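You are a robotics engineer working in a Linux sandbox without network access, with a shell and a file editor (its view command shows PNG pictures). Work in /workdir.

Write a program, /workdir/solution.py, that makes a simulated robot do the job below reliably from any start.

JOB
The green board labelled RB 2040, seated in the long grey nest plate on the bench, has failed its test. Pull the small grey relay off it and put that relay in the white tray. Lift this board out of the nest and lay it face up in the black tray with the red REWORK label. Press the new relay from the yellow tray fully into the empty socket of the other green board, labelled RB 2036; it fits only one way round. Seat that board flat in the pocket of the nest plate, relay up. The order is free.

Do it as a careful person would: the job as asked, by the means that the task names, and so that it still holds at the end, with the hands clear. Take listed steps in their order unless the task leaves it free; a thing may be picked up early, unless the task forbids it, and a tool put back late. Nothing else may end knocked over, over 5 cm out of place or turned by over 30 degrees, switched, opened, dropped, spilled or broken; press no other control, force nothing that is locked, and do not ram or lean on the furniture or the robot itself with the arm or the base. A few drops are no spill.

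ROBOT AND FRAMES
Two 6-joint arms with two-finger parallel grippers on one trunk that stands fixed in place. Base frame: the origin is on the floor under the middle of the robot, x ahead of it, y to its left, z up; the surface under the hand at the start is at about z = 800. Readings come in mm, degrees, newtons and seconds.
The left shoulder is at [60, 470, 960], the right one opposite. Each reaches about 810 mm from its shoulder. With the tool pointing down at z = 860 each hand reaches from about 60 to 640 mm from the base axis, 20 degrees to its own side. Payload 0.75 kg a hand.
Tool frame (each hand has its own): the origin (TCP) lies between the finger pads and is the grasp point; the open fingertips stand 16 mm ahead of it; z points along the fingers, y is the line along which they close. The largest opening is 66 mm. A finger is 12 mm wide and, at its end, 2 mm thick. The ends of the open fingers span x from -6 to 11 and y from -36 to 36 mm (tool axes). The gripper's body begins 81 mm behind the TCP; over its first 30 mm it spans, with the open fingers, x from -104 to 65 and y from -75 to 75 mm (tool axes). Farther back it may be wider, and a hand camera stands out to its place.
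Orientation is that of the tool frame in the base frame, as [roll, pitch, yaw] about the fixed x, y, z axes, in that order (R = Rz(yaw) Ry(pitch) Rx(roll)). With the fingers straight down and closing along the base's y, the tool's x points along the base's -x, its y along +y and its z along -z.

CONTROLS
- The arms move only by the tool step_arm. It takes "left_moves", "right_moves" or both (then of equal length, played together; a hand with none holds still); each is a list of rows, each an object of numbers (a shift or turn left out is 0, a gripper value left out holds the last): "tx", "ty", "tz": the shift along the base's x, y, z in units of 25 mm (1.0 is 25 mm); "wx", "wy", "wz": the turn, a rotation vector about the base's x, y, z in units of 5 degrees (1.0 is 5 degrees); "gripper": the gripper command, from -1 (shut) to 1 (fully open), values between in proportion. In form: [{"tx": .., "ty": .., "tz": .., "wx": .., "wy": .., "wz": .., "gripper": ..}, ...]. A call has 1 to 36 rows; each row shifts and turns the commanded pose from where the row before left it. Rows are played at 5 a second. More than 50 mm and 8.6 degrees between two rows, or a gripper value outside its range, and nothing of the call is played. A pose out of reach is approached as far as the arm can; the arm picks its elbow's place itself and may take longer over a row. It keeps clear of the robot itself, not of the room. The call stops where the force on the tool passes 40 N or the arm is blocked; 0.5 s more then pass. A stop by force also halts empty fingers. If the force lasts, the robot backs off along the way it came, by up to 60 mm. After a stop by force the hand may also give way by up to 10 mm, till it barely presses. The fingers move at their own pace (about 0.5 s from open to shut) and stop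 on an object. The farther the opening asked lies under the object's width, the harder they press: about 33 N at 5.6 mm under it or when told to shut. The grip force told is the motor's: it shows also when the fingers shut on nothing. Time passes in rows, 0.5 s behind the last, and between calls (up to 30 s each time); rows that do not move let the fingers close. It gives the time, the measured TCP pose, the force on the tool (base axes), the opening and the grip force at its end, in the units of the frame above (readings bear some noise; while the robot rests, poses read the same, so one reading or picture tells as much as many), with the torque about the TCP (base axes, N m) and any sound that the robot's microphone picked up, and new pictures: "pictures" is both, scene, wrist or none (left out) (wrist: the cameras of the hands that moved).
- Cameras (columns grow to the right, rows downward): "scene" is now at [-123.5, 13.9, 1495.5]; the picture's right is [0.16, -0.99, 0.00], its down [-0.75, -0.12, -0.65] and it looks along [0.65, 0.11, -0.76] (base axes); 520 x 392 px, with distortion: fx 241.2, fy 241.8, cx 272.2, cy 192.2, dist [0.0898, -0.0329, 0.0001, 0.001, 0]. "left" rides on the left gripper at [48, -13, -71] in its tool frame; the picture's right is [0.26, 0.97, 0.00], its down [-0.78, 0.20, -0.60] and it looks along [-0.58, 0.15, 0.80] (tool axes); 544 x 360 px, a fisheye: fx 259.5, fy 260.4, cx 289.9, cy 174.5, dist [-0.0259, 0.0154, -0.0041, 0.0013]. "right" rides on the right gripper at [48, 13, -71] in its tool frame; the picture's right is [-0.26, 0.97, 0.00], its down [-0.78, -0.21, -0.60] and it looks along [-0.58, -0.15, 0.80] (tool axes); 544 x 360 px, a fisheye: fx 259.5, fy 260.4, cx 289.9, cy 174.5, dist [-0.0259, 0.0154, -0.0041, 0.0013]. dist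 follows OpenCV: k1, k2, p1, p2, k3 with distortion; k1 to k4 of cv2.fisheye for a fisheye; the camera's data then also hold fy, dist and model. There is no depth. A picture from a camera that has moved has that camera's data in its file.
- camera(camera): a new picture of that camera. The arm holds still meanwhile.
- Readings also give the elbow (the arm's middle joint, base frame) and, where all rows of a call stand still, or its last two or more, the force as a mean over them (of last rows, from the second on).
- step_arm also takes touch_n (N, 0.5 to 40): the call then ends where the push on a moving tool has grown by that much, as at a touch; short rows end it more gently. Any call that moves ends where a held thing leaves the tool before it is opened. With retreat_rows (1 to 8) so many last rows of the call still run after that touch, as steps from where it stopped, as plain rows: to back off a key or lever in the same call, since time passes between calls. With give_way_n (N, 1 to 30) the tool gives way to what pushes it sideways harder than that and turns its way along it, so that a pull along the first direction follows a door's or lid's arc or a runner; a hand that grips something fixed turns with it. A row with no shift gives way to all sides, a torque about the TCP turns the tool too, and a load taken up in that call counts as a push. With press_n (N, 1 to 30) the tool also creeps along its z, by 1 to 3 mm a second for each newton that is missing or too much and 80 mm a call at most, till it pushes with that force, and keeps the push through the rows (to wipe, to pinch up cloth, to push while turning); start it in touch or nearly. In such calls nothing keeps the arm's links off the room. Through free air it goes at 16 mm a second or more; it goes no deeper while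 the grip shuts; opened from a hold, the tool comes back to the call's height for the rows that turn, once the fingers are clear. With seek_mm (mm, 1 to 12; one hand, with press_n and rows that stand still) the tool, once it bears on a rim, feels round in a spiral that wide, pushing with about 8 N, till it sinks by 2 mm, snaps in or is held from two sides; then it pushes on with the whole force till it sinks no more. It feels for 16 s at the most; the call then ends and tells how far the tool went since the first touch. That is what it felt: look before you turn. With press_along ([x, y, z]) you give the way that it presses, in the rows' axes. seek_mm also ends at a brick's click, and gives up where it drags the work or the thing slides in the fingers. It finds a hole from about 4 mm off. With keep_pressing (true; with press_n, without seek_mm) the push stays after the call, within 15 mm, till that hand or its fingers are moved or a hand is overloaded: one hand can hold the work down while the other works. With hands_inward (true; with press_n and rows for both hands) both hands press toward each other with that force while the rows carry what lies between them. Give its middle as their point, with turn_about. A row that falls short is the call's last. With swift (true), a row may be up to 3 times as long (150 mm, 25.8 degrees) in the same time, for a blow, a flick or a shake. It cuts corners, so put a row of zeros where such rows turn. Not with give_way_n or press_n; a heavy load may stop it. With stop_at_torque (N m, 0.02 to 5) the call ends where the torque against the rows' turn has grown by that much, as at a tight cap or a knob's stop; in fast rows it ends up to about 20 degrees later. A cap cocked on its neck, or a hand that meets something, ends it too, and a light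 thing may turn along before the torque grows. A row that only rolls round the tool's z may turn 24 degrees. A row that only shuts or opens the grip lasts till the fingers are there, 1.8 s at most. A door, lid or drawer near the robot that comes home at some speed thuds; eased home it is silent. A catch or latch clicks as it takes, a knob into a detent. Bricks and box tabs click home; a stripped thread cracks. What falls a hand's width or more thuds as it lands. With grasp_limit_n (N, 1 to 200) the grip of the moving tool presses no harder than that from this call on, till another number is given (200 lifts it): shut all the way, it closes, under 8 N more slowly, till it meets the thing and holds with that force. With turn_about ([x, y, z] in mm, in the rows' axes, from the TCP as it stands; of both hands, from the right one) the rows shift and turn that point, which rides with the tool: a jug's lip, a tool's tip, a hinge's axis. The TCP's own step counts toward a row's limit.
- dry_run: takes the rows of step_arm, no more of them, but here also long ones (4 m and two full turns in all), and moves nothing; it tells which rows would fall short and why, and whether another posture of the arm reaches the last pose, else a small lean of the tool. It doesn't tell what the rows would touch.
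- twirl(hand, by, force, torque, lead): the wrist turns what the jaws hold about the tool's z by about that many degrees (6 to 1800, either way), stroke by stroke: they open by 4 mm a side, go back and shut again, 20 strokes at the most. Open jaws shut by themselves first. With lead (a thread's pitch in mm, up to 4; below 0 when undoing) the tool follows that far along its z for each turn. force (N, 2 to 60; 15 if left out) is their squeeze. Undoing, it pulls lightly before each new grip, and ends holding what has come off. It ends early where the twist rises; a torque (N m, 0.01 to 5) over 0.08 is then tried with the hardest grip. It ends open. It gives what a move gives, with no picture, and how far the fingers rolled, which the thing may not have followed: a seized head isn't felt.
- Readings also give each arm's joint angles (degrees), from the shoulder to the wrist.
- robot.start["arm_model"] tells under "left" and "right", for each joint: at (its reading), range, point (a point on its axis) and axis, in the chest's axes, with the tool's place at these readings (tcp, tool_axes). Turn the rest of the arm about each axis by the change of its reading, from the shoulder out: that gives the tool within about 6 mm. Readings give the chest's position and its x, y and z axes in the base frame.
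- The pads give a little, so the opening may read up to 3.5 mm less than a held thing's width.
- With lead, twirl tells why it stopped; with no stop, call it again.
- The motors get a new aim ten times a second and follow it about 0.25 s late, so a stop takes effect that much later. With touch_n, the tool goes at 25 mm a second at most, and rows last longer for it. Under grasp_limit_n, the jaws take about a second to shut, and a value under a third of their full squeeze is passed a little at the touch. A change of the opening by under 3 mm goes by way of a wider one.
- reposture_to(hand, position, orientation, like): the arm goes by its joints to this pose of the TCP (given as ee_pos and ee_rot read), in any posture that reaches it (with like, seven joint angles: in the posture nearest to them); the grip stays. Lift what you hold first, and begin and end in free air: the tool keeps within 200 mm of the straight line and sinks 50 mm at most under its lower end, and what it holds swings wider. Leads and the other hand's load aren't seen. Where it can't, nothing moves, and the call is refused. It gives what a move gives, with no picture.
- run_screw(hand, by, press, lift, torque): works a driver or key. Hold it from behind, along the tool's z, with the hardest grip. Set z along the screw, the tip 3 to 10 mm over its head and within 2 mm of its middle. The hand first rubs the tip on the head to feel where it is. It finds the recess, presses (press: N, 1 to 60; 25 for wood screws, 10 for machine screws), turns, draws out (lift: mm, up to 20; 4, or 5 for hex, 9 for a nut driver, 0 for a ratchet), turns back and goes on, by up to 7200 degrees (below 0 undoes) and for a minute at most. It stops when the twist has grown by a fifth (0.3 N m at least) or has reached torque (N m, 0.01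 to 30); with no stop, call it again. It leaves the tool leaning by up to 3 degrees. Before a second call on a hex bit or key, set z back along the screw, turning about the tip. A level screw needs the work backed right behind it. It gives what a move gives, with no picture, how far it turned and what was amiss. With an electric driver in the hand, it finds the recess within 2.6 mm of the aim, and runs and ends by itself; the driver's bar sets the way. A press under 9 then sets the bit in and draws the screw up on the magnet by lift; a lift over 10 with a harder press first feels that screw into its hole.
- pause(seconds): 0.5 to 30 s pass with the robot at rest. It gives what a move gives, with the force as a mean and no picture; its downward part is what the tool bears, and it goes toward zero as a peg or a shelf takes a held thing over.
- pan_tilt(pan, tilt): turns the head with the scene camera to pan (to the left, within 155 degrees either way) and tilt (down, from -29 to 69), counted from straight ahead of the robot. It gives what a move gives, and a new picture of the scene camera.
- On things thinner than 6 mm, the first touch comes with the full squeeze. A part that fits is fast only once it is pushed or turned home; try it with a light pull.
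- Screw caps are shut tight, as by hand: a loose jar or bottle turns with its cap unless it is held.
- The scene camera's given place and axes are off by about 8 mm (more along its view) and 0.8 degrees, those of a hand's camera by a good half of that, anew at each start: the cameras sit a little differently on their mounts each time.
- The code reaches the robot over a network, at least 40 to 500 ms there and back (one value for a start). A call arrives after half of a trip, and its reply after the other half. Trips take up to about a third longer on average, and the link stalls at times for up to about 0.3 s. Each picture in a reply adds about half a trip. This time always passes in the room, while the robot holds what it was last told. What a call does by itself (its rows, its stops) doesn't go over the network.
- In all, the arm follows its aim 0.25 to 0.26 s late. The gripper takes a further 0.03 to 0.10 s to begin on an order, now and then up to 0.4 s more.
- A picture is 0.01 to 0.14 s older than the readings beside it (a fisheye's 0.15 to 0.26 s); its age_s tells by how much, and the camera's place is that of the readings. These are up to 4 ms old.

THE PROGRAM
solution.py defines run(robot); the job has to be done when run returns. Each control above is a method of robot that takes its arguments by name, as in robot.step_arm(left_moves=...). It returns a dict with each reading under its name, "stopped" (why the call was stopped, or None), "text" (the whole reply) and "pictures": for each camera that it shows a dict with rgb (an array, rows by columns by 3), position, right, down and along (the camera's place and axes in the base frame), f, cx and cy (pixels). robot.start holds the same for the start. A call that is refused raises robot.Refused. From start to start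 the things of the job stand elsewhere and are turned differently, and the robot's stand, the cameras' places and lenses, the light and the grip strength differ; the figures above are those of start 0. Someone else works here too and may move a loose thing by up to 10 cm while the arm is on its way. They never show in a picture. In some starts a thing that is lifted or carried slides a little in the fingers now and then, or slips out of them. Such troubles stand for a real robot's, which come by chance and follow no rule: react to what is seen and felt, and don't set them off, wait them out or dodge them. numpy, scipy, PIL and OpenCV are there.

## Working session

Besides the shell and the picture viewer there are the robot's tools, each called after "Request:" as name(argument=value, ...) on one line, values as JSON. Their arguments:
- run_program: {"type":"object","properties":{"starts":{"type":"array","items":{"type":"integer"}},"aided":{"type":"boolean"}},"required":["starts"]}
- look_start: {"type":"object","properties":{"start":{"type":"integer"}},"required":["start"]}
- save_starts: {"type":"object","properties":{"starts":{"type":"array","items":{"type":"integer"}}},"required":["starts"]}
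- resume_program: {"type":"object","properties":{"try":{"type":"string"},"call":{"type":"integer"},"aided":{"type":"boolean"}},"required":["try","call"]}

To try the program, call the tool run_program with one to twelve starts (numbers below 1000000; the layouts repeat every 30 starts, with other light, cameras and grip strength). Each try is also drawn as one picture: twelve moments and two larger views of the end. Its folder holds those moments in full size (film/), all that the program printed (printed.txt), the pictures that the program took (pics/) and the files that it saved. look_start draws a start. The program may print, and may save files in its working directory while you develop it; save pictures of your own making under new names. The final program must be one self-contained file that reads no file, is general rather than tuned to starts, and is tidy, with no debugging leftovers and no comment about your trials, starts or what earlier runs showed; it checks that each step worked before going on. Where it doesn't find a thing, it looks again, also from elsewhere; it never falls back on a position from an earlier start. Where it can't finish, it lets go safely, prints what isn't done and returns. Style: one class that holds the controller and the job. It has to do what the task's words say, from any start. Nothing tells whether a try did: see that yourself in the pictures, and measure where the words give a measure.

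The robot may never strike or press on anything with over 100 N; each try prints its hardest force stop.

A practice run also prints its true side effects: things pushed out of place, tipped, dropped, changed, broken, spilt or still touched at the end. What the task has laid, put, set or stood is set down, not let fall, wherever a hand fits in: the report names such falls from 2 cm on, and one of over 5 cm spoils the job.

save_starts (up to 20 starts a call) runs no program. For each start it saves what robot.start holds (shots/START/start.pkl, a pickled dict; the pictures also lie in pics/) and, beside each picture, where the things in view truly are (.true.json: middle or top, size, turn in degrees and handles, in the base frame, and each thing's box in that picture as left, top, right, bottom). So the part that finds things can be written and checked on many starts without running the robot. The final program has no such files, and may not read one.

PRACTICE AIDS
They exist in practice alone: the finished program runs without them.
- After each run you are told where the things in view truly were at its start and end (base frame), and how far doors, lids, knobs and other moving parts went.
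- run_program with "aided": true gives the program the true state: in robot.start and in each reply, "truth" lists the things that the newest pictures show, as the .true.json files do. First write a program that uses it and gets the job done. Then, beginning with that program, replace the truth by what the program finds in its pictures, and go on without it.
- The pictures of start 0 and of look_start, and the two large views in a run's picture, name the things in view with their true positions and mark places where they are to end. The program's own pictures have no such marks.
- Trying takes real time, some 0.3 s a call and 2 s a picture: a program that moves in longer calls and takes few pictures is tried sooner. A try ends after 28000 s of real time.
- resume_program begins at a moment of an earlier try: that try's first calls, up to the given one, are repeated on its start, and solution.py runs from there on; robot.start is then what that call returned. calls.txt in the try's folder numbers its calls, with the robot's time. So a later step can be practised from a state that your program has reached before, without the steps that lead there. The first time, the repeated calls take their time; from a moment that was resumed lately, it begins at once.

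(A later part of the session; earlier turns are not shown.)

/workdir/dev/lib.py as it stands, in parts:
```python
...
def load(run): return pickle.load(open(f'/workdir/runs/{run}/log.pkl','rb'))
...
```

Request:
run_program(starts=[93,95,100,103,104,105,106,107,108,109,110,111], aided=true)

```text
start 93: the program ran to its end; ended at 500 s after 163 calls; force stops 0; side effects: none; picture: runs/034_start93/film.png
truly, at the start (base frame, mm): relay board middle [500.0, 18.0, 816.0], turned 90.0 degrees; plug-in relay middle [496.0, 36.0, 820.0], turned 90.0 degrees; weighing tray middle [320.0, 18.0, 817.0], turned 90.0 degrees; rework tray top [330.0, -202.0, 804.0], turned 90.0 degrees; empty-socket board middle [305.0, 180.0, 806.0], turned -113.0 degrees; grey nest pocket top [500.0, 18.0, 809.0], turned 90.0 degrees; rework tray middle [330.0, -202.0, 811.0], turned 90.0 degrees; plug-in relay middle [445.0, 273.0, 810.0], turned 90.0 degrees; nest plate middle [500.0, -12.0, 812.0], turned 90.0 degrees; relay tray middle [430.0, 298.0, 809.0], turned 90.0 degrees; start button middle [555.0, 447.0, 860.0], slid to -0.0 (shut 0.0, open 4.0)
truly, at the end (base frame, mm): relay board middle [327.0, -179.0, 810.0], turned 90.0 degrees; plug-in relay middle [316.0, 40.0, 810.0], turned 90.0 degrees; weighing tray middle [320.0, 18.0, 817.0], turned 90.0 degrees; rework tray top [330.0, -202.0, 804.0], turned 90.0 degrees; empty-socket board middle [500.0, 17.0, 816.0], turned 90.0 degrees; grey nest pocket top [500.0, 18.0, 809.0], turned 90.0 degrees; relay tray middle [430.0, 298.0, 809.0], turned 90.0 degrees; rework tray middle [330.0, -202.0, 811.0], turned 90.0 degrees; start button middle [555.0, 447.0, 860.0], slid to -0.0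 (shut 0.0, open 4.0); lid valve lever middle [552.0, -545.0, 896.0], turned to -25.0 degrees (shut -25.0, open 25.0); reset button middle [555.0, 505.0, 860.0], slid to -0.0 (shut 0.0, open 4.0); mode dial middle [580.0, 580.0, 864.0], turned to 0.0 degrees (shut 0.0, open 120.0); emergency stop button middle [620.0, 455.0, 878.0], slid to 0.0 (shut 0.0, open 8.0); tester power switch middle [580.0, 648.0, 864.0], turned to 60.0 degrees (shut 0.0, open 60.0); tool drawer middle [408.0, -510.0, 617.0], slid to 0.0 (shut 0.0, open 380.0)
truly, parts that move: start button slides from 0 (shut) to 4 (open) mm: -0 at the start, -0 to -0 on the way, -0 at the end; reset button slides from 0 (shut) to 4 (open) mm: -0 at the start, -0 to -0 on the way, -0 at the end; mode dial turns from 0 (shut) to 120 (open) degrees: 0 at the start, 0 to 0 on the way, 0 at the end; emergency stop button slides from 0 (shut) to 8 (open) mm: 0 at the start, 0 to 0 on the way, 0 at the end; tester power switch turns from 0 (shut) to 60 (open) degrees: 60 at the start, 60 to 60 on the way, 60 at the end; lid valve lever turns from -25 (shut) to 25 (open) degrees: -25 at the start, -25 to -25 on the way, -25 at the end; tool drawer slides from 0 (shut) to 380 (open) mm: 0 at the start, 0 to 0 on the way, 0 at the end; acrylic lid turns from 0 (shut) to 80 (open) degrees: -0 at the start, -0 to -0 on the way, -0 at the end
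Done: putting the old relay in the white tray
Done: laying board RB 2040 in the black tray
Done: pressing the new relay into board RB 2036
Done: seating board RB 2036 in the nest

start 95: the program ran to its end; ended at 462 s after 175 calls; force stops 0; side effects: none; picture: runs/034_start95/film.png
truly, at the start (base frame, mm): relay board middle [551.0, 10.0, 816.0], turned 90.0 degrees; plug-in relay middle [547.0, 28.0, 820.0], turned 90.0 degrees; weighing tray middle [371.0, 10.0, 817.0], turned 90.0 degrees; rework tray top [381.0, -210.0, 804.0], turned 90.0 degrees; empty-socket board middle [286.0, 159.0, 806.0], turned 114.0 degrees; grey nest pocket top [551.0, 10.0, 809.0], turned 90.0 degrees; rework tray middle [381.0, -210.0, 811.0], turned 90.0 degrees; plug-in relay middle [496.0, 265.0, 810.0], turned 90.0 degrees; relay tray middle [481.0, 290.0, 809.0], turned 90.0 degrees; nest plate middle [551.0, -20.0, 812.0], turned 90.0 degrees
truly, at the end (base frame, mm): relay board middle [375.0, -186.0, 810.0], turned 90.0 degrees; plug-in relay middle [355.0, -14.0, 810.0], turned 87.0 degrees; weighing tray middle [371.0, 10.0, 817.0], turned 90.0 degrees; rework tray top [381.0, -210.0, 804.0], turned 90.0 degrees; empty-socket board middle [553.0, 9.0, 816.0], turned 90.0 degrees; grey nest pocket top [552.0, 10.0, 809.0], turned 90.0 degrees; lid valve lever middle [552.0, -495.0, 896.0], turned to -25.0 degrees (shut -25.0, open 25.0); start button middle [555.0, 497.0, 860.0], slid to -0.0 (shut 0.0, open 4.0); rework tray middle [381.0, -210.0, 811.0], turned 90.0 degrees; reset button middle [555.0, 555.0, 860.0], slid to -0.0 (shut 0.0, open 4.0); relay tray middle [481.0, 290.0, 809.0], turned 90.0 degrees; emergency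 stop button middle [620.0, 505.0, 878.0], slid to 0.0 (shut 0.0, open 8.0); mode dial middle [580.0, 630.0, 864.0], turned to 0.0 degrees (shut 0.0, open 120.0); tool drawer middle [408.0, -460.0, 617.0], slid to 0.0 (shut 0.0, open 380.0); tester power switch middle [580.0, 698.0, 864.0], turned to 60.0 degrees (shut 0.0, open 60.0)
truly, parts that move: start button slides from 0 (shut) to 4 (open) mm: -0 at the start, -0 to -0 on the way, -0 at the end; reset button slides from 0 (shut) to 4 (open) mm: -0 at the start, -0 to -0 on the way, -0 at the end; emergency stop button slides from 0 (shut) to 8 (open) mm: 0 at the start, 0 to 0 on the way, 0 at the end; mode dial turns from 0 (shut) to 120 (open) degrees: 0 at the start, 0 to 0 on the way, 0 at the end; tester power switch turns from 0 (shut) to 60 (open) degrees: 60 at the start, 60 to 60 on the way, 60 at the end; lid valve lever turns from -25 (shut) to 25 (open) degrees: -25 at the start, -25 to -25 on the way, -25 at the end; tool drawer slides from 0 (shut) to 380 (open) mm: 0 at the start, 0 to 0 on the way, 0 at the end; acrylic lid turns from 0 (shut) to 80 (open) degrees: -0 at the start, -0 to -0 on the way, -0 at the end
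Done: putting the old relay in the white tray
Done: laying board RB 2040 in the black tray
Done: pressing the new relay into board RB 2036
Done: seating board RB 2036 in the nest

start 100: the program ran to its end; ended at 33 s after 11 calls; force stops 0; side effects: none; picture: runs/034_start100/film.png
truly, at the start (base frame, mm): relay board middle [500.0, 129.0, 816.0], turned 90.0 degrees; plug-in relay middle [496.0, 147.0, 820.0], turned 90.0 degrees; weighing tray middle [296.0, 128.0, 817.0], turned 170.0 degrees; rework tray top [330.0, -91.0, 804.0], turned 90.0 degrees; empty-socket board middle [263.0, 380.0, 806.0], turned -89.0 degrees; grey nest pocket top [500.0, 129.0, 809.0], turned 90.0 degrees; rework tray middle [330.0, -91.0, 811.0], turned 90.0 degrees; nest plate middle [500.0, 99.0, 812.0], turned 90.0 degrees; relay tray middle [430.0, 409.0, 809.0], turned 90.0 degrees; plug-in relay middle [445.0, 384.0, 810.0], turned 90.0 degrees; start button middle [555.0, 547.0, 860.0], slid to -0.0 (shut 0.0, open 4.0); emergency stop button middle [620.0, 555.0, 878.0], slid to 0.0 (shut 0.0, open 8.0); mode dial middle [580.0, 680.0, 864.0], turned to 0.0 degrees (shut 0.0, open 120.0)
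truly, at the end (base frame, mm): relay board middle [500.0, 129.0, 816.0], turned 90.0 degrees; plug-in relay middle [496.0, 147.0, 820.0], turned 90.0 degrees; weighing tray middle [296.0, 128.0, 817.0], turned 170.0 degrees; rework tray top [330.0, -91.0, 804.0], turned 90.0 degrees; empty-socket board middle [263.0, 380.0, 806.0], turned -89.0 degrees; grey nest pocket top [500.0, 129.0, 809.0], turned 90.0 degrees; relay tray middle [430.0, 409.0, 809.0], turned 90.0 degrees; plug-in relay middle [445.0, 384.0, 810.0], turned 90.0 degrees; lid valve lever middle [552.0, -445.0, 896.0], turned to -25.0 degrees (shut -25.0, open 25.0); start button middle [555.0, 547.0, 860.0], slid to -0.0 (shut 0.0, open 4.0); rework tray middle [330.0, -91.0, 811.0], turned 90.0 degrees; emergency stop button middle [620.0, 555.0, 878.0], slid to 0.0 (shut 0.0, open 8.0); inner toggle clamp middle [878.0, -164.0, 952.0], turned to -0.0 degrees (shut 0.0, open 58.0); mode dial middle [580.0, 680.0, 864.0], turned to 0.0 degrees (shut 0.0, open 120.0); nest plate middle [500.0, 99.0, 812.0], turned 90.0 degrees; inner clamp bar middle [878.0, -141.0, 917.0], turned to 0.0 degrees (shut 0.0, open 88.0)
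truly, parts that move: start button slides from 0 (shut) to 4 (open) mm: -0 at the start, -0 to -0 on the way, -0 at the end; emergency stop button slides from 0 (shut) to 8 (open) mm: 0 at the start, 0 to 0 on the way, 0 at the end; mode dial turns from 0 (shut) to 120 (open) degrees: 0 at the start, 0 to 0 on the way, 0 at the end; lid valve lever turns from -25 (shut) to 25 (open) degrees: -25 at the start, -25 to -25 on the way, -25 at the end; inner toggle clamp turns from 0 (shut) to 58 (open) degrees: -0 at the start, -0 to -0 on the way, -0 at the end; inner clamp bar turns from 0 (shut) to 88 (open) degrees: 0 at the start, 0 to 0 on the way, 0 at the end; acrylic lid turns from 0 (shut) to 80 (open) degrees: -0 at the start, -0 to -0 on the way, -0 at the end
Trouble: the right arm was stopped: right hand out of reach, approached as far as the arm can
Trouble: the right arm was stopped: stopped in row 35 (right hand): the arm was blocked; the commanded pose is now the measured one
Trouble: the right arm was stopped: right hand out of reach, approached as far as the arm can
Trouble: the right arm was stopped: right hand out of reach, approached as far as the arm can
Trouble: the right arm was stopped: right hand out of reach, approached as far as the arm can
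Trouble: the right arm was stopped: right hand out of reach, approached as far as the arm can
Trouble: the right arm was stopped: right hand out of reach, approached as far as the arm can
Not done: putting the old relay in the white tray
Not done: laying board RB 2040 in the black tray
Not done: pressing the new relay into board RB 2036
Not done: seating board RB 2036 in the nest

start 103: the program ran to its end; ended at 525 s after 169 calls; force stops 0; side effects: none; picture: runs/034_start103/film.png
truly, at the start (base frame, mm): relay board middle [550.0, 135.0, 816.0], turned 90.0 degrees; plug-in relay middle [546.0, 153.0, 820.0], turned 90.0 degrees; weighing tray middle [370.0, 135.0, 817.0], turned 90.0 degrees; rework tray top [380.0, -85.0, 804.0], turned 90.0 degrees; empty-socket board middle [354.0, 273.0, 806.0], turned -28.0 degrees; grey nest pocket top [550.0, 135.0, 809.0], turned 90.0 degrees; rework tray middle [380.0, -85.0, 811.0], turned 90.0 degrees; relay tray middle [480.0, 415.0, 809.0], turned 90.0 degrees; plug-in relay middle [495.0, 390.0, 810.0], turned 90.0 degrees; start button middle [605.0, 547.0, 860.0], slid to -0.0 (shut 0.0, open 4.0); nest plate middle [550.0, 105.0, 812.0], turned 90.0 degrees; reset button middle [605.0, 605.0, 860.0], slid to -0.0 (shut 0.0, open 4.0); emergency stop button middle [670.0, 555.0, 878.0], slid to 0.0 (shut 0.0, open 8.0); mode dial middle [630.0, 680.0, 864.0], turned to 0.0 degrees (shut 0.0, open 120.0)
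truly, at the end (base frame, mm): relay board middle [384.0, -40.0, 810.0], turned 92.0 degrees; plug-in relay middle [380.0, 110.0, 810.0], turned 91.0 degrees; weighing tray middle [370.0, 135.0, 817.0], turned 90.0 degrees; rework tray top [380.0, -85.0, 804.0], turned 90.0 degrees; empty-socket board middle [549.0, 134.0, 816.0], turned 90.0 degrees; grey nest pocket top [549.0, 135.0, 809.0], turned 90.0 degrees; relay tray middle [480.0, 415.0, 809.0], turned 90.0 degrees; lid valve lever middle [602.0, -445.0, 896.0], turned to -25.0 degrees (shut -25.0, open 25.0); rework tray middle [380.0, -85.0, 811.0], turned 90.0 degrees; tool drawer middle [458.0, -410.0, 617.0], slid to 0.0 (shut 0.0, open 380.0)
truly, parts that move: start button slides from 0 (shut) to 4 (open) mm: -0 at the start, -0 to -0 on the way, -0 at the end; reset button slides from 0 (shut) to 4 (open) mm: -0 at the start, -0 to -0 on the way, -0 at the end; emergency stop button slides from 0 (shut) to 8 (open) mm: 0 at the start, 0 to 0 on the way, 0 at the end; mode dial turns from 0 (shut) to 120 (open) degrees: 0 at the start, 0 to 0 on the way, 0 at the end; lid valve lever turns from -25 (shut) to 25 (open) degrees: -25 at the start, -25 to -25 on the way, -25 at the end; acrylic lid turns from 0 (shut) to 80 (open) degrees: -0 at the start, -0 to -0 on the way, -0 at the end; outer clamp bar turns from 0 (shut) to 88 (open) degrees: 0 at the start, 0 to 0 on the way, 0 at the end; outer toggle clamp turns from 0 (shut) to 58 (open) degrees: -0 at the start, -0 to -0 on the way, -0 at the end
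Done: putting the old relay in the white tray
Done: laying board RB 2040 in the black tray
Done: pressing the new relay into board RB 2036
Done: seating board RB 2036 in the nest

start 104: the program ran to its end; ended at 508 s after 168 calls; force stops 0; side effects: none; picture: runs/034_start104/film.png
truly, at the start (base frame, mm): relay board middle [500.0, 101.0, 816.0], turned 90.0 degrees; plug-in relay middle [496.0, 119.0, 820.0], turned 90.0 degrees; weighing tray middle [315.0, 96.0, 817.0], turned -178.0 degrees; rework tray top [283.0, -189.0, 804.0], turned -92.0 degrees; empty-socket board middle [274.0, 246.0, 806.0], turned 131.0 degrees; grey nest pocket top [500.0, 101.0, 809.0], turned 90.0 degrees; plug-in relay middle [445.0, 356.0, 810.0], turned 90.0 degrees; rework tray middle [283.0, -189.0, 811.0], turned -92.0 degrees; relay tray middle [430.0, 381.0, 809.0], turned 90.0 degrees; nest plate middle [500.0, 71.0, 812.0], turned 90.0 degrees; start button middle [555.0, 497.0, 860.0], slid to -0.0 (shut 0.0, open 4.0); reset button middle [555.0, 555.0, 860.0], slid to -0.0 (shut 0.0, open 4.0); emergency stop button middle [620.0, 505.0, 878.0], slid to 0.0 (shut 0.0, open 8.0)
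truly, at the end (base frame, mm): relay board middle [273.0, -195.0, 810.0], turned 88.0 degrees; plug-in relay middle [304.0, 94.0, 810.0], turned 90.0 degrees; weighing tray middle [315.0, 96.0, 817.0], turned -178.0 degrees; rework tray top [283.0, -189.0, 804.0], turned -92.0 degrees; empty-socket board middle [501.0, 102.0, 816.0], turned 90.0 degrees; grey nest pocket top [500.0, 101.0, 809.0], turned 90.0 degrees; relay tray middle [430.0, 381.0, 809.0], turned 90.0 degrees; lid valve lever middle [552.0, -495.0, 896.0], turned to -25.0 degrees (shut -25.0, open 25.0); start button middle [555.0, 497.0, 860.0], slid to -0.0 (shut 0.0, open 4.0); rework tray middle [283.0, -189.0, 811.0], turned -92.0 degrees; reset button middle [555.0, 555.0, 860.0], slid to -0.0 (shut 0.0, open 4.0); emergency stop button middle [620.0, 505.0, 878.0], slid to 0.0 (shut 0.0, open 8.0); mode dial middle [580.0, 630.0, 864.0], turned to 0.0 degrees (shut 0.0, open 120.0); tool drawer middle [408.0, -460.0, 617.0], slid to 0.0 (shut 0.0, open 380.0); tester power switch middle [580.0, 698.0, 864.0], turned to 60.0 degrees (shut 0.0, open 60.0)
truly, parts that move: start button slides from 0 (shut) to 4 (open) mm: -0 at the start, -0 to -0 on the way, -0 at the end; reset button slides from 0 (shut) to 4 (open) mm: -0 at the start, -0 to -0 on the way, -0 at the end; emergency stop button slides from 0 (shut) to 8 (open) mm: 0 at the start, 0 to 0 on the way, 0 at the end; mode dial turns from 0 (shut) to 120 (open) degrees: 0 at the start, 0 to 0 on the way, 0 at the end; tester power switch turns from 0 (shut) to 60 (open) degrees: 60 at the start, 60 to 60 on the way, 60 at the end; lid valve lever turns from -25 (shut) to 25 (open) degrees: -25 at the start, -25 to -25 on the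 way, -25 at the end; tool drawer slides from 0 (shut) to 380 (open) mm: 0 at the start, 0 to 0 on the way, 0 at the end; acrylic lid turns from 0 (shut) to 80 (open) degrees: -0 at the start, -0 to -0 on the way, -0 at the end
Done: putting the old relay in the white tray
Done: laying board RB 2040 in the black tray
Done: pressing the new relay into board RB 2036
Done: seating board RB 2036 in the nest

start 105: the program ran to its end; ended at 562 s after 206 calls; force stops 0; side effects: none; picture: runs/034_start105/film.png
truly, at the start (base frame, mm): relay board middle [500.0, -161.0, 816.0], turned 90.0 degrees; plug-in relay middle [496.0, -143.0, 820.0], turned 90.0 degrees; weighing tray middle [317.0, -123.0, 817.0], turned -91.0 degrees; rework tray top [330.0, -381.0, 804.0], turned 90.0 degrees; empty-socket board middle [300.0, 41.0, 806.0], turned -74.0 degrees; grey nest pocket top [500.0, -161.0, 809.0], turned 90.0 degrees; plug-in relay middle [445.0, 94.0, 810.0], turned 90.0 degrees; relay tray middle [430.0, 119.0, 809.0], turned 90.0 degrees; rework tray middle [330.0, -381.0, 811.0], turned 90.0 degrees; nest plate middle [500.0, -191.0, 812.0], turned 90.0 degrees; lid valve lever middle [552.0, -495.0, 896.0], turned to -25.0 degrees (shut -25.0, open 25.0)
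truly, at the end (base frame, mm): relay board middle [330.0, -384.0, 810.0], turned -89.0 degrees; plug-in relay middle [317.0, -132.0, 810.0], turned -180.0 degrees; weighing tray middle [317.0, -123.0, 817.0], turned -91.0 degrees; rework tray top [330.0, -381.0, 804.0], turned 90.0 degrees; empty-socket board middle [501.0, -161.0, 816.0], turned 90.0 degrees; grey nest pocket top [500.0, -160.0, 809.0], turned 90.0 degrees; rework tray middle [330.0, -381.0, 811.0], turned 90.0 degrees; lid valve lever middle [552.0, -495.0, 896.0], turned to -25.0 degrees (shut -25.0, open 25.0); start button middle [555.0, 497.0, 860.0], slid to -0.0 (shut 0.0, open 4.0); reset button middle [555.0, 555.0, 860.0], slid to -0.0 (shut 0.0, open 4.0); emergency stop button middle [620.0, 505.0, 878.0], slid to 0.0 (shut 0.0, open 8.0); mode dial middle [580.0, 630.0, 864.0], turned to 0.0 degrees (shut 0.0, open 120.0); nest plate middle [500.0, -190.0, 812.0], turned 90.0 degrees; tool drawer middle [408.0, -460.0, 617.0], slid to 0.0 (shut 0.0, open 380.0); tester power switch middle [580.0, 698.0, 864.0], turned to 60.0 degrees (shut 0.0, open 60.0); relay tray middle [430.0, 119.0, 809.0], turned 90.0 degrees
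truly, parts that move: lid valve lever turns from -25 (shut) to 25 (open) degrees: -25 at the start, -25 to -25 on the way, -25 at the end; start button slides from 0 (shut) to 4 (open) mm: -0 at the start, -0 to -0 on the way, -0 at the end; reset button slides from 0 (shut) to 4 (open) mm: -0 at the start, -0 to -0 on the way, -0 at the end; emergency stop button slides from 0 (shut) to 8 (open) mm: 0 at the start, 0 to 0 on the way, 0 at the end; mode dial turns from 0 (shut) to 120 (open) degrees: 0 at the start, 0 to 0 on the way, 0 at the end; tester power switch turns from 0 (shut) to 60 (open) degrees: 60 at the start, 60 to 60 on the way, 60 at the end; tool drawer slides from 0 (shut) to 380 (open) mm: 0 at the start, 0 to 0 on the way, 0 at the end; acrylic lid turns from 0 (shut) to 80 (open) degrees: -0 at the start, -0 to -0 on the way, -0 at the end
Trouble: board RB 2040 slipped out of the right hand
Trouble: the right arm was stopped: stopped in row 1 (right hand): the held thing left the tool; the commanded pose is now the measured one
Done: putting the old relay in the white tray
Done: laying board RB 2040 in the black tray
Done: pressing the new relay into board RB 2036
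Done: seating board RB 2036 in the nest

start 106: the program ran to its end; ended at 524 s after 170 calls; force stops 0; side effects: none; picture: runs/034_start106/film.png
truly, at the start (base frame, mm): relay board middle [500.0, 24.0, 816.0], turned 90.0 degrees; plug-in relay middle [496.0, 42.0, 820.0], turned 90.0 degrees; weighing tray middle [320.0, 24.0, 817.0], turned 90.0 degrees; rework tray top [299.0, -237.0, 804.0], turned -93.0 degrees; empty-socket board middle [295.0, 278.0, 806.0], turned 1.0 degrees; grey nest pocket top [500.0, 24.0, 809.0], turned 90.0 degrees; rework tray middle [299.0, -237.0, 811.0], turned -93.0 degrees; nest plate middle [500.0, -6.0, 812.0], turned 90.0 degrees; plug-in relay middle [445.0, 279.0, 810.0], turned 90.0 degrees; relay tray middle [430.0, 304.0, 809.0], turned 90.0 degrees; start button middle [555.0, 447.0, 860.0], slid to -0.0 (shut 0.0, open 4.0)
truly, at the end (base frame, mm): relay board middle [303.0, -191.0, 810.0], turned 85.0 degrees; plug-in relay middle [331.0, -4.0, 810.0], turned 87.0 degrees; weighing tray middle [320.0, 24.0, 817.0], turned 90.0 degrees; rework tray top [299.0, -237.0, 804.0], turned -93.0 degrees; empty-socket board middle [500.0, 24.0, 816.0], turned 90.0 degrees; grey nest pocket top [500.0, 24.0, 809.0], turned 90.0 degrees; rework tray middle [299.0, -237.0, 811.0], turned -93.0 degrees; relay tray middle [430.0, 304.0, 809.0], turned 90.0 degrees; lid valve lever middle [552.0, -545.0, 896.0], turned to -25.0 degrees (shut -25.0, open 25.0); start button middle [555.0, 447.0, 860.0], slid to -0.0 (shut 0.0, open 4.0); reset button middle [555.0, 505.0, 860.0], slid to -0.0 (shut 0.0, open 4.0); mode dial middle [580.0, 580.0, 864.0], turned to 0.0 degrees (shut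 0.0, open 120.0); emergency stop button middle [620.0, 455.0, 878.0], slid to 0.0 (shut 0.0, open 8.0); tester power switch middle [580.0, 648.0, 864.0], turned to 60.0 degrees (shut 0.0, open 60.0); tool drawer middle [408.0, -510.0, 617.0], slid to 0.0 (shut 0.0, open 380.0)
truly, parts that move: start button slides from 0 (shut) to 4 (open) mm: -0 at the start, -0 to -0 on the way, -0 at the end; reset button slides from 0 (shut) to 4 (open) mm: -0 at the start, -0 to -0 on the way, -0 at the end; mode dial turns from 0 (shut) to 120 (open) degrees: 0 at the start, 0 to 0 on the way, 0 at the end; emergency stop button slides from 0 (shut) to 8 (open) mm: 0 at the start, 0 to 0 on the way, 0 at the end; tester power switch turns from 0 (shut) to 60 (open) degrees: 60 at the start, 60 to 60 on the way, 60 at the end; lid valve lever turns from -25 (shut) to 25 (open) degrees: -25 at the start, -25 to -25 on the way, -25 at the end; tool drawer slides from 0 (shut) to 380 (open) mm: 0 at the start, 0 to 0 on the way, 0 at the end; acrylic lid turns from 0 (shut) to 80 (open) degrees: -0 at the start, -0 to -0 on the way, -0 at the end
Done: putting the old relay in the white tray
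Done: laying board RB 2040 in the black tray
Done: pressing the new relay into board RB 2036
Done: seating board RB 2036 in the nest

start 107: the program ran to its end; ended at 621 s after 217 calls; force stops 0; side effects: none; picture: runs/034_start107/film.png
truly, at the start (base frame, mm): relay board middle [500.0, -114.0, 816.0], turned 90.0 degrees; plug-in relay middle [496.0, -96.0, 820.0], turned 90.0 degrees; weighing tray middle [313.0, -92.0, 817.0], turned -79.0 degrees; rework tray top [330.0, -334.0, 804.0], turned 90.0 degrees; empty-socket board middle [274.0, 150.0, 806.0], turned 48.0 degrees; grey nest pocket top [500.0, -114.0, 809.0], turned 90.0 degrees; plug-in relay middle [445.0, 141.0, 810.0], turned 90.0 degrees; relay tray middle [430.0, 166.0, 809.0], turned 90.0 degrees; rework tray middle [330.0, -334.0, 811.0], turned 90.0 degrees; nest plate middle [500.0, -144.0, 812.0], turned 90.0 degrees; lid valve lever middle [552.0, -445.0, 896.0], turned to -25.0 degrees (shut -25.0, open 25.0)
truly, at the end (base frame, mm): relay board middle [323.0, -343.0, 810.0], turned 91.0 degrees; plug-in relay middle [317.0, -94.0, 810.0], turned -170.0 degrees; weighing tray middle [313.0, -91.0, 817.0], turned -79.0 degrees; rework tray top [330.0, -334.0, 804.0], turned 90.0 degrees; empty-socket board middle [500.0, -114.0, 816.0], turned 90.0 degrees; grey nest pocket top [501.0, -113.0, 809.0], turned 90.0 degrees; rework tray middle [330.0, -334.0, 811.0], turned 90.0 degrees; lid valve lever middle [552.0, -445.0, 896.0], turned to -25.0 degrees (shut -25.0, open 25.0); start button middle [555.0, 547.0, 860.0], slid to -0.0 (shut 0.0, open 4.0); relay tray middle [430.0, 166.0, 809.0], turned 90.0 degrees; emergency stop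 button middle [620.0, 555.0, 878.0], slid to 0.0 (shut 0.0, open 8.0); tool drawer middle [408.0, -410.0, 617.0], slid to 0.0 (shut 0.0, open 380.0); nest plate middle [501.0, -143.0, 812.0], turned 90.0 degrees
truly, parts that move: lid valve lever turns from -25 (shut) to 25 (open) degrees: -25 at the start, -25 to -25 on the way, -25 at the end; start button slides from 0 (shut) to 4 (open) mm: -0 at the start, -0 to -0 on the way, -0 at the end; emergency stop button slides from 0 (shut) to 8 (open) mm: 0 at the start, 0 to 0 on the way, 0 at the end; mode dial turns from 0 (shut) to 120 (open) degrees: 0 at the start, 0 to 0 on the way, 0 at the end; tool drawer slides from 0 (shut) to 380 (open) mm: 0 at the start, 0 to 0 on the way, 0 at the end; acrylic lid turns from 0 (shut) to 80 (open) degrees: -0 at the start, -0 to -0 on the way, -0 at the end; inner clamp bar turns from 0 (shut) to 88 (open) degrees: 0 at the start, 0 to 0 on the way, 0 at the end; inner toggle clamp turns from 0 (shut) to 58 (open) degrees: -0 at the start, -0 to -0 on the way, -0 at the end
Done: putting the old relay in the white tray
Done: laying board RB 2040 in the black tray
Done: pressing the new relay into board RB 2036
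Done: seating board RB 2036 in the nest

start 108: the program ran to its end; ended at 504 s after 171 calls; force stops 0; side effects: none; picture: runs/034_start108/film.png
truly, at the start (base frame, mm): relay board middle [500.0, 108.0, 816.0], turned 90.0 degrees; plug-in relay middle [496.0, 126.0, 820.0], turned 90.0 degrees; weighing tray middle [295.0, 118.0, 817.0], turned -164.0 degrees; rework tray top [330.0, -112.0, 804.0], turned 90.0 degrees; empty-socket board middle [272.0, 280.0, 806.0], turned -106.0 degrees; grey nest pocket top [500.0, 108.0, 809.0], turned 90.0 degrees; plug-in relay middle [445.0, 363.0, 810.0], turned 90.0 degrees; relay tray middle [430.0, 388.0, 809.0], turned 90.0 degrees; lid valve lever middle [552.0, -445.0, 896.0], turned to -25.0 degrees (shut -25.0, open 25.0); start button middle [555.0, 547.0, 860.0], slid to -0.0 (shut 0.0, open 4.0); reset button middle [555.0, 605.0, 860.0], slid to -0.0 (shut 0.0, open 4.0); emergency stop button middle [620.0, 555.0, 878.0], slid to 0.0 (shut 0.0, open 8.0); nest plate middle [500.0, 78.0, 812.0], turned 90.0 degrees; mode dial middle [580.0, 680.0, 864.0], turned to 0.0 degrees (shut 0.0, open 120.0); tool drawer middle [408.0, -410.0, 617.0], slid to 0.0 (shut 0.0, open 380.0)
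truly, at the end (base frame, mm): relay board middle [325.0, -54.0, 810.0], turned 90.0 degrees; plug-in relay middle [299.0, 122.0, 810.0], turned 104.0 degrees; weighing tray middle [296.0, 117.0, 817.0], turned -164.0 degrees; rework tray top [330.0, -112.0, 804.0], turned 90.0 degrees; empty-socket board middle [501.0, 110.0, 816.0], turned 90.0 degrees; grey nest pocket top [500.0, 108.0, 809.0], turned 90.0 degrees; relay tray middle [430.0, 388.0, 809.0], turned 90.0 degrees; lid valve lever middle [552.0, -445.0, 896.0], turned to -25.0 degrees (shut -25.0, open 25.0); start button middle [555.0, 547.0, 860.0], slid to -0.0 (shut 0.0, open 4.0); reset button middle [555.0, 605.0, 860.0], slid to -0.0 (shut 0.0, open 4.0); rework tray middle [330.0, -112.0, 811.0], turned 90.0 degrees; emergency stop button middle [620.0, 555.0, 878.0], slid to 0.0 (shut 0.0, open 8.0); tool drawer middle [408.0, -410.0, 617.0], slid to 0.0 (shut 0.0, open 380.0); mode dial middle [580.0, 680.0, 864.0], turned to 0.0 degrees (shut 0.0, open 120.0); plug-in relay middle [497.0, 128.0, 820.0], turned 90.0 degrees
truly, parts that move: lid valve lever turns from -25 (shut) to 25 (open) degrees: -25 at the start, -25 to -25 on the way, -25 at the end; start button slides from 0 (shut) to 4 (open) mm: -0 at the start, -0 to -0 on the way, -0 at the end; reset button slides from 0 (shut) to 4 (open) mm: -0 at the start, -0 to -0 on the way, -0 at the end; emergency stop button slides from 0 (shut) to 8 (open) mm: 0 at the start, 0 to 0 on the way, 0 at the end; mode dial turns from 0 (shut) to 120 (open) degrees: 0 at the start, 0 to 0 on the way, 0 at the end; tool drawer slides from 0 (shut) to 380 (open) mm: 0 at the start, 0 to 0 on the way, 0 at the end; acrylic lid turns from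 0 (shut) to 80 (open) degrees: -0 at the start, -0 to -0 on the way, -0 at the end; outer clamp bar turns from 0 (shut) to 88 (open) degrees: 0 at the start, 0 to 0 on the way, 0 at the end
Done: putting the old relay in the white tray
Done: laying board RB 2040 in the black tray
Done: pressing the new relay into board RB 2036
Done: seating board RB 2036 in the nest

start 109: the program ran to its end; ended at 571 s after 190 calls; force stops 0; side effects: none; picture: runs/034_start109/film.png
truly, at the start (base frame, mm): relay board middle [500.0, -180.0, 816.0], turned 90.0 degrees; plug-in relay middle [496.0, -162.0, 820.0], turned 90.0 degrees; weighing tray middle [303.0, -167.0, 817.0], turned -6.0 degrees; rework tray top [287.0, -403.0, 804.0], turned -88.0 degrees; empty-socket board middle [295.0, 42.0, 806.0], turned 141.0 degrees; grey nest pocket top [500.0, -180.0, 809.0], turned 90.0 degrees; plug-in relay middle [445.0, 75.0, 810.0], turned 90.0 degrees; relay tray middle [430.0, 100.0, 809.0], turned 90.0 degrees; rework tray middle [287.0, -403.0, 811.0], turned -88.0 degrees; nest plate middle [500.0, -210.0, 812.0], turned 90.0 degrees; lid valve lever middle [552.0, -545.0, 896.0], turned to -25.0 degrees (shut -25.0, open 25.0)
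truly, at the end (base frame, mm): relay board middle [290.0, -406.0, 810.0], turned 90.0 degrees; plug-in relay middle [313.0, -155.0, 810.0], turned -170.0 degrees; weighing tray middle [303.0, -166.0, 817.0], turned -6.0 degrees; rework tray top [287.0, -403.0, 804.0], turned -88.0 degrees; empty-socket board middle [500.0, -180.0, 816.0], turned 90.0 degrees; grey nest pocket top [500.0, -180.0, 809.0], turned 90.0 degrees; rework tray middle [287.0, -403.0, 811.0], turned -88.0 degrees; start button middle [555.0, 447.0, 860.0], slid to -0.0 (shut 0.0, open 4.0); lid valve lever middle [552.0, -545.0, 896.0], turned to -25.0 degrees (shut -25.0, open 25.0); reset button middle [555.0, 505.0, 860.0], slid to -0.0 (shut 0.0, open 4.0); emergency stop button middle [620.0, 455.0, 878.0], slid to 0.0 (shut 0.0, open 8.0); nest plate middle [500.0, -210.0, 812.0], turned 90.0 degrees; grey nest probes middle [498.0, -180.0, 808.0], slid to -0.0 (shut 0.0, open 2.0); plug-in relay middle [496.0, -162.0, 820.0], turned 91.0 degrees; tool drawer middle [408.0, -510.0, 617.0], slid to 0.0 (shut 0.0, open 380.0); relay tray middle [430.0, 100.0, 809.0], turned 90.0 degrees
truly, parts that move: lid valve lever turns from -25 (shut) to 25 (open) degrees: -25 at the start, -25 to -25 on the way, -25 at the end; start button slides from 0 (shut) to 4 (open) mm: -0 at the start, -0 to -0 on the way, -0 at the end; tool drawer slides from 0 (shut) to 380 (open) mm: 0 at the start, 0 to 0 on the way, 0 at the end; reset button slides from 0 (shut) to 4 (open) mm: -0 at the start, -0 to -0 on the way, -0 at the end; emergency stop button slides from 0 (shut) to 8 (open) mm: 0 at the start, 0 to 0 on the way, 0 at the end; acrylic lid turns from 0 (shut) to 80 (open) degrees: -0 at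 the start, -0 to -0 on the way, -0 at the end; inner clamp bar turns from 0 (shut) to 88 (open) degrees: 0 at the start, 0 to 0 on the way, 0 at the end; inner toggle clamp turns from 0 (shut) to 58 (open) degrees: -0 at the start, -0 to -0 on the way, -0 at the end
Done: putting the old relay in the white tray
Done: laying board RB 2040 in the black tray
Done: pressing the new relay into board RB 2036
Done: seating board RB 2036 in the nest

start 110: the program ran to its end; ended at 518 s after 185 calls; force stops 0; side effects: none; picture: runs/034_start110/film.png
truly, at the start (base frame, mm): relay board middle [500.0, 151.0, 816.0], turned 90.0 degrees; plug-in relay middle [496.0, 169.0, 820.0], turned 90.0 degrees; weighing tray middle [324.0, 218.0, 817.0], turned 91.0 degrees; rework tray top [330.0, -69.0, 804.0], turned 90.0 degrees; empty-socket board middle [291.0, 365.0, 806.0], turned -29.0 degrees; grey nest pocket top [500.0, 151.0, 809.0], turned 90.0 degrees; rework tray middle [330.0, -69.0, 811.0], turned 90.0 degrees; nest plate middle [500.0, 121.0, 812.0], turned 90.0 degrees; plug-in relay middle [445.0, 406.0, 810.0], turned 90.0 degrees; relay tray middle [430.0, 431.0, 809.0], turned 90.0 degrees; start button middle [555.0, 547.0, 860.0], slid to -0.0 (shut 0.0, open 4.0); reset button middle [555.0, 605.0, 860.0], slid to -0.0 (shut 0.0, open 4.0); emergency stop button middle [620.0, 555.0, 878.0], slid to 0.0 (shut 0.0, open 8.0)
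truly, at the end (base frame, mm): relay board middle [327.0, -79.0, 810.0], turned -89.0 degrees; plug-in relay middle [323.0, 214.0, 810.0], turned -87.0 degrees; weighing tray middle [324.0, 218.0, 817.0], turned 91.0 degrees; rework tray top [330.0, -69.0, 804.0], turned 90.0 degrees; empty-socket board middle [501.0, 150.0, 816.0], turned 90.0 degrees; grey nest pocket top [500.0, 151.0, 809.0], turned 90.0 degrees; relay tray middle [430.0, 431.0, 809.0], turned 90.0 degrees; lid valve lever middle [552.0, -445.0, 896.0], turned to -25.0 degrees (shut -25.0, open 25.0); start button middle [555.0, 547.0, 860.0], slid to -0.0 (shut 0.0, open 4.0); reset button middle [555.0, 605.0, 860.0], slid to -0.0 (shut 0.0, open 4.0); emergency stop button middle [620.0, 555.0, 878.0], slid to 0.0 (shut 0.0, open 8.0); plug-in relay middle [497.0, 168.0, 820.0], turned 90.0 degrees; mode dial middle [580.0, 680.0, 864.0], turned to 0.0 degrees (shut 0.0, open 120.0); tool drawer middle [408.0, -410.0, 617.0], slid to 0.0 (shut 0.0, open 380.0); rework tray middle [330.0, -69.0, 811.0], turned 90.0 degrees
truly, parts that move: start button slides from 0 (shut) to 4 (open) mm: -0 at the start, -0 to -0 on the way, -0 at the end; reset button slides from 0 (shut) to 4 (open) mm: -0 at the start, -0 to -0 on the way, -0 at the end; emergency stop button slides from 0 (shut) to 8 (open) mm: 0 at the start, 0 to 0 on the way, 0 at the end; mode dial turns from 0 (shut) to 120 (open) degrees: 0 at the start, 0 to 0 on the way, 0 at the end; lid valve lever turns from -25 (shut) to 25 (open) degrees: -25 at the start, -25 to -25 on the way, -25 at the end; tool drawer slides from 0 (shut) to 380 (open) mm: 0 at the start, 0 to 0 on the way, 0 at the end; acrylic lid turns from 0 (shut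) to 80 (open) degrees: -0 at the start, -0 to -0 on the way, -0 at the end; outer clamp bar turns from 0 (shut) to 88 (open) degrees: 0 at the start, 0 to 0 on the way, 0 at the end
Done: putting the old relay in the white tray
Done: laying board RB 2040 in the black tray
Done: pressing the new relay into board RB 2036
Done: seating board RB 2036 in the nest

start 111: the program ran to its end; ended at 534 s after 166 calls; force stops 0; side effects: none; picture: runs/034_start111/film.png
truly, at the start (base frame, mm): relay board middle [500.0, 30.0, 816.0], turned 90.0 degrees; plug-in relay middle [496.0, 48.0, 820.0], turned 90.0 degrees; weighing tray middle [320.0, 30.0, 817.0], turned 90.0 degrees; rework tray top [330.0, -190.0, 804.0], turned 90.0 degrees; empty-socket board middle [285.0, 279.0, 806.0], turned -37.0 degrees; grey nest pocket top [500.0, 30.0, 809.0], turned 90.0 degrees; plug-in relay middle [445.0, 285.0, 810.0], turned 90.0 degrees; relay tray middle [430.0, 310.0, 809.0], turned 90.0 degrees; rework tray middle [330.0, -190.0, 811.0], turned 90.0 degrees; nest plate middle [500.0, 0.0, 812.0], turned 90.0 degrees; start button middle [555.0, 447.0, 860.0], slid to -0.0 (shut 0.0, open 4.0); emergency stop button middle [620.0, 455.0, 878.0], slid to 0.0 (shut 0.0, open 8.0); reset button middle [555.0, 505.0, 860.0], slid to -0.0 (shut 0.0, open 4.0)
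truly, at the end (base frame, mm): relay board middle [333.0, -160.0, 810.0], turned 89.0 degrees; plug-in relay middle [323.0, 23.0, 810.0], turned 90.0 degrees; weighing tray middle [320.0, 30.0, 817.0], turned 90.0 degrees; rework tray top [330.0, -190.0, 804.0], turned 90.0 degrees; empty-socket board middle [501.0, 30.0, 816.0], turned 90.0 degrees; grey nest pocket top [500.0, 30.0, 809.0], turned 90.0 degrees; relay tray middle [430.0, 310.0, 809.0], turned 90.0 degrees; lid valve lever middle [552.0, -545.0, 896.0], turned to -25.0 degrees (shut -25.0, open 25.0); start button middle [555.0, 447.0, 860.0], slid to -0.0 (shut 0.0, open 4.0); reset button middle [555.0, 505.0, 860.0], slid to -0.0 (shut 0.0, open 4.0); rework tray middle [330.0, -190.0, 811.0], turned 90.0 degrees; mode dial middle [580.0, 580.0, 864.0], turned to 0.0 degrees (shut 0.0, open 120.0); emergency stop button middle [620.0, 455.0, 878.0], slid to 0.0 (shut 0.0, open 8.0); tester power switch middle [580.0, 648.0, 864.0], turned to 60.0 degrees (shut 0.0, open 60.0); tool drawer middle [408.0, -510.0, 617.0], slid to 0.0 (shut 0.0, open 380.0)
truly, parts that move: start button slides from 0 (shut) to 4 (open) mm: -0 at the start, -0 to -0 on the way, -0 at the end; emergency stop button slides from 0 (shut) to 8 (open) mm: 0 at the start, 0 to 0 on the way, 0 at the end; reset button slides from 0 (shut) to 4 (open) mm: -0 at the start, -0 to -0 on the way, -0 at the end; mode dial turns from 0 (shut) to 120 (open) degrees: 0 at the start, 0 to 0 on the way, 0 at the end; tester power switch turns from 0 (shut) to 60 (open) degrees: 60 at the start, 60 to 60 on the way, 60 at the end; tool drawer slides from 0 (shut) to 380 (open) mm: 0 at the start, 0 to 0 on the way, 0 at the end;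 lid valve lever turns from -25 (shut) to 25 (open) degrees: -25 at the start, -25 to -25 on the way, -25 at the end; acrylic lid turns from 0 (shut) to 80 (open) degrees: -0 at the start, -0 to -0 on the way, -0 at the end
Done: putting the old relay in the white tray
Done: laying board RB 2040 in the black tray
Done: pressing the new relay into board RB 2036
Done: seating board RB 2036 in the nest
```

```bash
cd /workdir/dev && cat ../src/d_arm.py && cat > t100.py <<'EOF'
from lib import *
L=load('034_start100')
for k,o in enumerate(L):
    print(k,o['fn'],[ (h,len(v)) for h,v in o.get('kw',{}).items()],o['right_ee_pos'],o['right_ee_rot'],o['right_joint angles'],o['right_wrist_force'],o['t'])
print(L[2]['text'][:900])
print(L[0]['arm_model']['right'])
EOF
python t100.py; cut -c1-160 ../runs/034_start100/dbg.txt | grep -v TRUE | head -20
```

```text
# ---------------------------------------------------------------- the arms' kinematics
# Joints: waist, shoulder (from upright), elbow (from straight), forearm roll, wrist bend, tool roll.

DOWN = np.diag([-1.0, 1.0, -1.0, 1.0])                   # fingers down, camera on the robot's side
JOINT_LOW = np.array([-150, -40, 26, -125, 12, -166])    # the part of the joints' ranges that is used
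JOINT_HIGH = np.array([150, 77, 150, 125, 120, 166])
DECK_FRONT, DECK_TOP = 184, 834                          # the robot's own deck


def arm_chain(model, chest):
    shoulder, elbow, wrist = np.array(model['point'], float)[[1, 3, 5]]
    return dict(shoulder=shoulder + chest, upper=norm(elbow - shoulder), fore=norm(wrist - elbow),
                hand=norm(model['tcp'] - wrist))


def forward(chain, angles):
    """The tool's pose, and the fingertips' shift for one degree of each joint."""
    frame, points, axes = shift(*chain['shoulder']), [], []
    for axis, angle, length in zip((2, 1, 1, 2, 1, 2), angles, (0, chain['upper'], chain['fore'], 0, chain['hand'], 0)):
        points.append(frame[:3, 3])
        axes.append(frame[:3, axis])
        frame = frame @ spin(*angle * np.eye(3)[axis]) @ shift(z=length)
    return frame, np.radians(np.cross(axes, apply(frame, TIP) - np.array(points))).T


def inverse(chain, tools):
    """Joint angles, elbow up, for one pose of the tool or an array of them."""
    x, y, z = np.moveaxis(tools[..., :3, 3] - chain['hand'] * tools[..., :3, 2] - chain['shoulder'], -1, 0)
    a, b = chain['upper'], chain['fore']
    waist = np.arctan2(y, x)
    elbow = np.arccos(np.clip((x * x + y * y + z * z - a * a - b * b) / (2 * a * b), -1, 1))
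    shoulder = np.arctan2(np.hypot(x, y), z) - np.arctan2(b * np.sin(elbow), a + b * np.cos(elbow))
    cw, sw, cp, sp = np.cos(waist), np.sin(waist), np.cos(shoulder + elbow), np.sin(shoulder + elbow)
    forearm = np.stack([cw * cp, sw * cp, -sp, -sw, cw, 0 * cw, cw * sp, sw * sp, cp], -1)
    r = forearm.reshape(waist.shape + (3, 3)) @ tools[..., :3, :3]
    return np.degrees(np.stack([waist, shoulder, elbow, np.arctan2(r[..., 1, 2], r[..., 0, 2]),
                                np.arccos(np.clip(r[..., 2, 2], -1, 1)), np.arctan2(r[..., 2, 1], -r[..., 2, 0])], -1))


def spare_angle(angles):
    """How far the tightest joint is from the end of its range."""
    return np.minimum(angles - JOINT_LOW, JOINT_HIGH - angles).min(-1)


def straight_path(chain, start, goal, slacks=(1,)):
    """Finely spaced joint angles that take the fingertips straight from start to goal; None if there are none.

    A turn about the upright keeps what the hand holds level. It may go either way round, and early or late.
    The joints may pass the ends of their ranges by the least of the slacks that will do."""
    ends = inverse(chain, np.array([start, goal]))
    change = goal[:3, :3] @ start[:3, :3].T
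    swing = np.degrees(np.arctan2(change[1, 0] - change[0, 1], change[0, 0] + change[1, 1]))
    lean = between(start, spin(z=-swing) @ goal)[3:]
    t = np.linspace(0, 1, 81)[:, None]
    tools = np.tile(np.eye(4), (len(t), 1, 1))
    for slack, yaw in product(slacks, (swing, swing - np.copysign(360, swing))):
        for share in (t, np.clip(4 * t, 0, 1), np.clip(4 * t - 3, 0, 1), np.clip(4 * t - 1.5, 0, 1)):
            turns = (Rotation.from_rotvec(share * [0, 0, yaw], degrees=True)
                     * Rotation.from_rotvec(share * lean, degrees=True))
            tools[:, :3, :3] = turns.as_matrix() @ start[:3, :3]
            tools[:, :3, 3] = (1 - t) * apply(start, TIP) + t * apply(goal, TIP) - tools[:, :3, :3] @ TIP
            path = inverse(chain, tools)
            if (spare_angle(path).min() > min(0, spare_angle(ends[0])) - slack and path[:, 2].min() > 12
                    and abs(np.diff(path, axis=0)).max() < 60):
                return path
    return None


def paced(chain, path, step):
    """The path in rows that start and end gently and go at most step millimetres each."""
    ends = [apply(forward(chain, angles)[0], TIP) for angles in path[[0, -1]]]
    turns = abs(np.diff(path, axis=0))
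    effort = np.maximum(norm(turns, axis=1) / min(8.0, step / 2), norm(ends[1] - ends[0]) / len(turns) / step)
    effort = np.r_[0, np.cumsum(effort + 1e-9)]
    t = np.linspace(0, 1, max(2, int(np.ceil(1.5 * effort[-1]))) + 1)
    return np.array([np.interp(t * t * (3 - 2 * t) * effort[-1], effort, joint) for joint in path.T]).T


def hand_at(point, yaw=0.0, pitch=0.0, roll=0.0):
    """The tool's pose with its fingertips at point; the camera looks toward yaw, pitch leans the hand away from it."""
    return shift(*point) @ spin(z=yaw) @ spin(x=roll) @ spin(y=pitch) @ DOWN @ shift(*-TIP)


def hand_balls(hand):
    """Spheres (x, y, z, radius; tool frame) that cover a hand, from the middle of its fingers to its wrist."""
    side = -1 if hand == 'left' else 1
    pairs = [(1, 14, -12, 12), (0, 19, -30, 17), (-1, 24, -52, 24), (-3, 20, -90, 22), (-3, 58, -90, 21),
             (-88, 10, -113, 21), (-60, 10, -122, 18)]
    singles = [(2, 0, 2, 4), (51, 13 * side, -81, 15), (-12, 0, -118, 32), (0, 0, -160, 45), (0, 0, -195, 40)]
    return np.r_[pairs, np.multiply(pairs, (1, -1, 1, 1)), singles]


def ball_places(tools, balls):
    return balls[:, :3] @ np.swapaxes(tools[..., :3, :3], -1, -2) + tools[..., None, :3, 3]


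def hands_apart(left, right):
    """The free distance between the hands at these poses, or arrays of poses, with a margin around their bodies."""
    a, b = hand_balls('left'), hand_balls('right')
    distance = norm(ball_places(left, a)[..., :, None, :] - ball_places(right, b)[..., None, :, :], axis=-1)
    radii = a[:, 3] + 8 * (a[:, 2] < -60)
    return (distance - radii[:, None] - radii).min((-1, -2))


0 start [] [353.6, -9.6, 1010.3] [-178.6, -0.9, -179.9] [57.5, 54.5, 0.0, 11.0, 0.0, 116.2, 57.3] [-0.8, 1.3, -0.7] 0.0
1 step_arm [('left_moves', 13)] [353.9, -9.5, 1001.2] [-177.7, -1.4, -179.9] [57.5, 56.4, 0.0, 9.2, 0.0, 117.1, 57.3] [-1.7, -2.6, -6.5] 3.4
2 step_arm [('right_moves', 35)] [353.8, -9.6, 1001.2] [-177.7, -1.4, -179.9] [57.5, 57.1, 0.0, 7.7, 0.0, 117.9, 57.3] [-3.8, -4.9, -9.3] 4.5
1 travel left H(250.0,450.0,1000.0 y0 p0 r0) ->  [ 0.5 -0.7 -0.9 -0.  -0.5 -0.1] F [ 6 -2  3]
2 NOTE right hand out of reach, approached as far as the arm can row 1 (row 1: the arm is stretched; short by 4.0 mm and 0.0 degrees)
2 TROUBLE travel the right arm was stopped: right hand out of reach, approached as far as the arm can
4 STOP stopped in row 35 (right hand): the arm was blocked; the commanded pose is now the measured one ['viewpoints', 'park', 'travel', 'follow', 'send']
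4 TROUBLE travel the right arm was stopped: stopped in row 35 (right hand): the arm was blocked; the commanded pose is now the measured one
5 NOTE right hand out of reach, approached as far as the arm can row 1 (row 1: joint 3, 5 at its end (1 is at the shoulder); short by 7.0 mm and 1.0 degrees)
5 TROUBLE travel the right arm was stopped: right hand out of reach, approached as far as the arm can
7 NOTE right hand out of reach, approached as far as the arm can row 2 (row 2: joint 3, 5 at its end (1 is at the shoulder); short by 5.0 mm and 0.0 degrees)
7 TROUBLE travel the right arm was stopped: right hand out of reach, approached as far as the arm can
8 NOTE right hand out of reach, approached as far as the arm can row 4 (row 4: joint 3, 5 at its end (1 is at the shoulder); short by 8.0 mm and 0.0 degrees)
8 TROUBLE travel the right arm was stopped: right hand out of reach, approached as far as the arm can
10 NOTE right hand out of reach, approached as far as the arm can row 4 (row 4: joint 3, 5 at its end (1 is at the shoulder); short by 7.0 mm and 0.0 degrees)
10 TROUBLE travel the right arm was stopped: right hand out of reach, approached as far as the arm can
11 NOTE right hand out of reach, approached as far as the arm can row 4 (row 4: joint 3, 5 at its end (1 is at the shoulder); short by 7.0 mm and 0.0 degrees)
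11 TROUBLE travel the right arm was stopped: right hand out of reach, approached as far as the arm canTraceback (most recent call last):
  File "/workdir/dev/t100.py", line 4, in <module>
    print(k,o['fn'],[ (h,len(v)) for h,v in o.get('kw',{}).items()],o['right_ee_pos'],o['right_ee_rot'],o['right_joint angles'],o['right_wrist_force'],o['t'])
                                                                    ~^^^^^^^^^^^^^^^^
KeyError: 'right_ee_pos'
```

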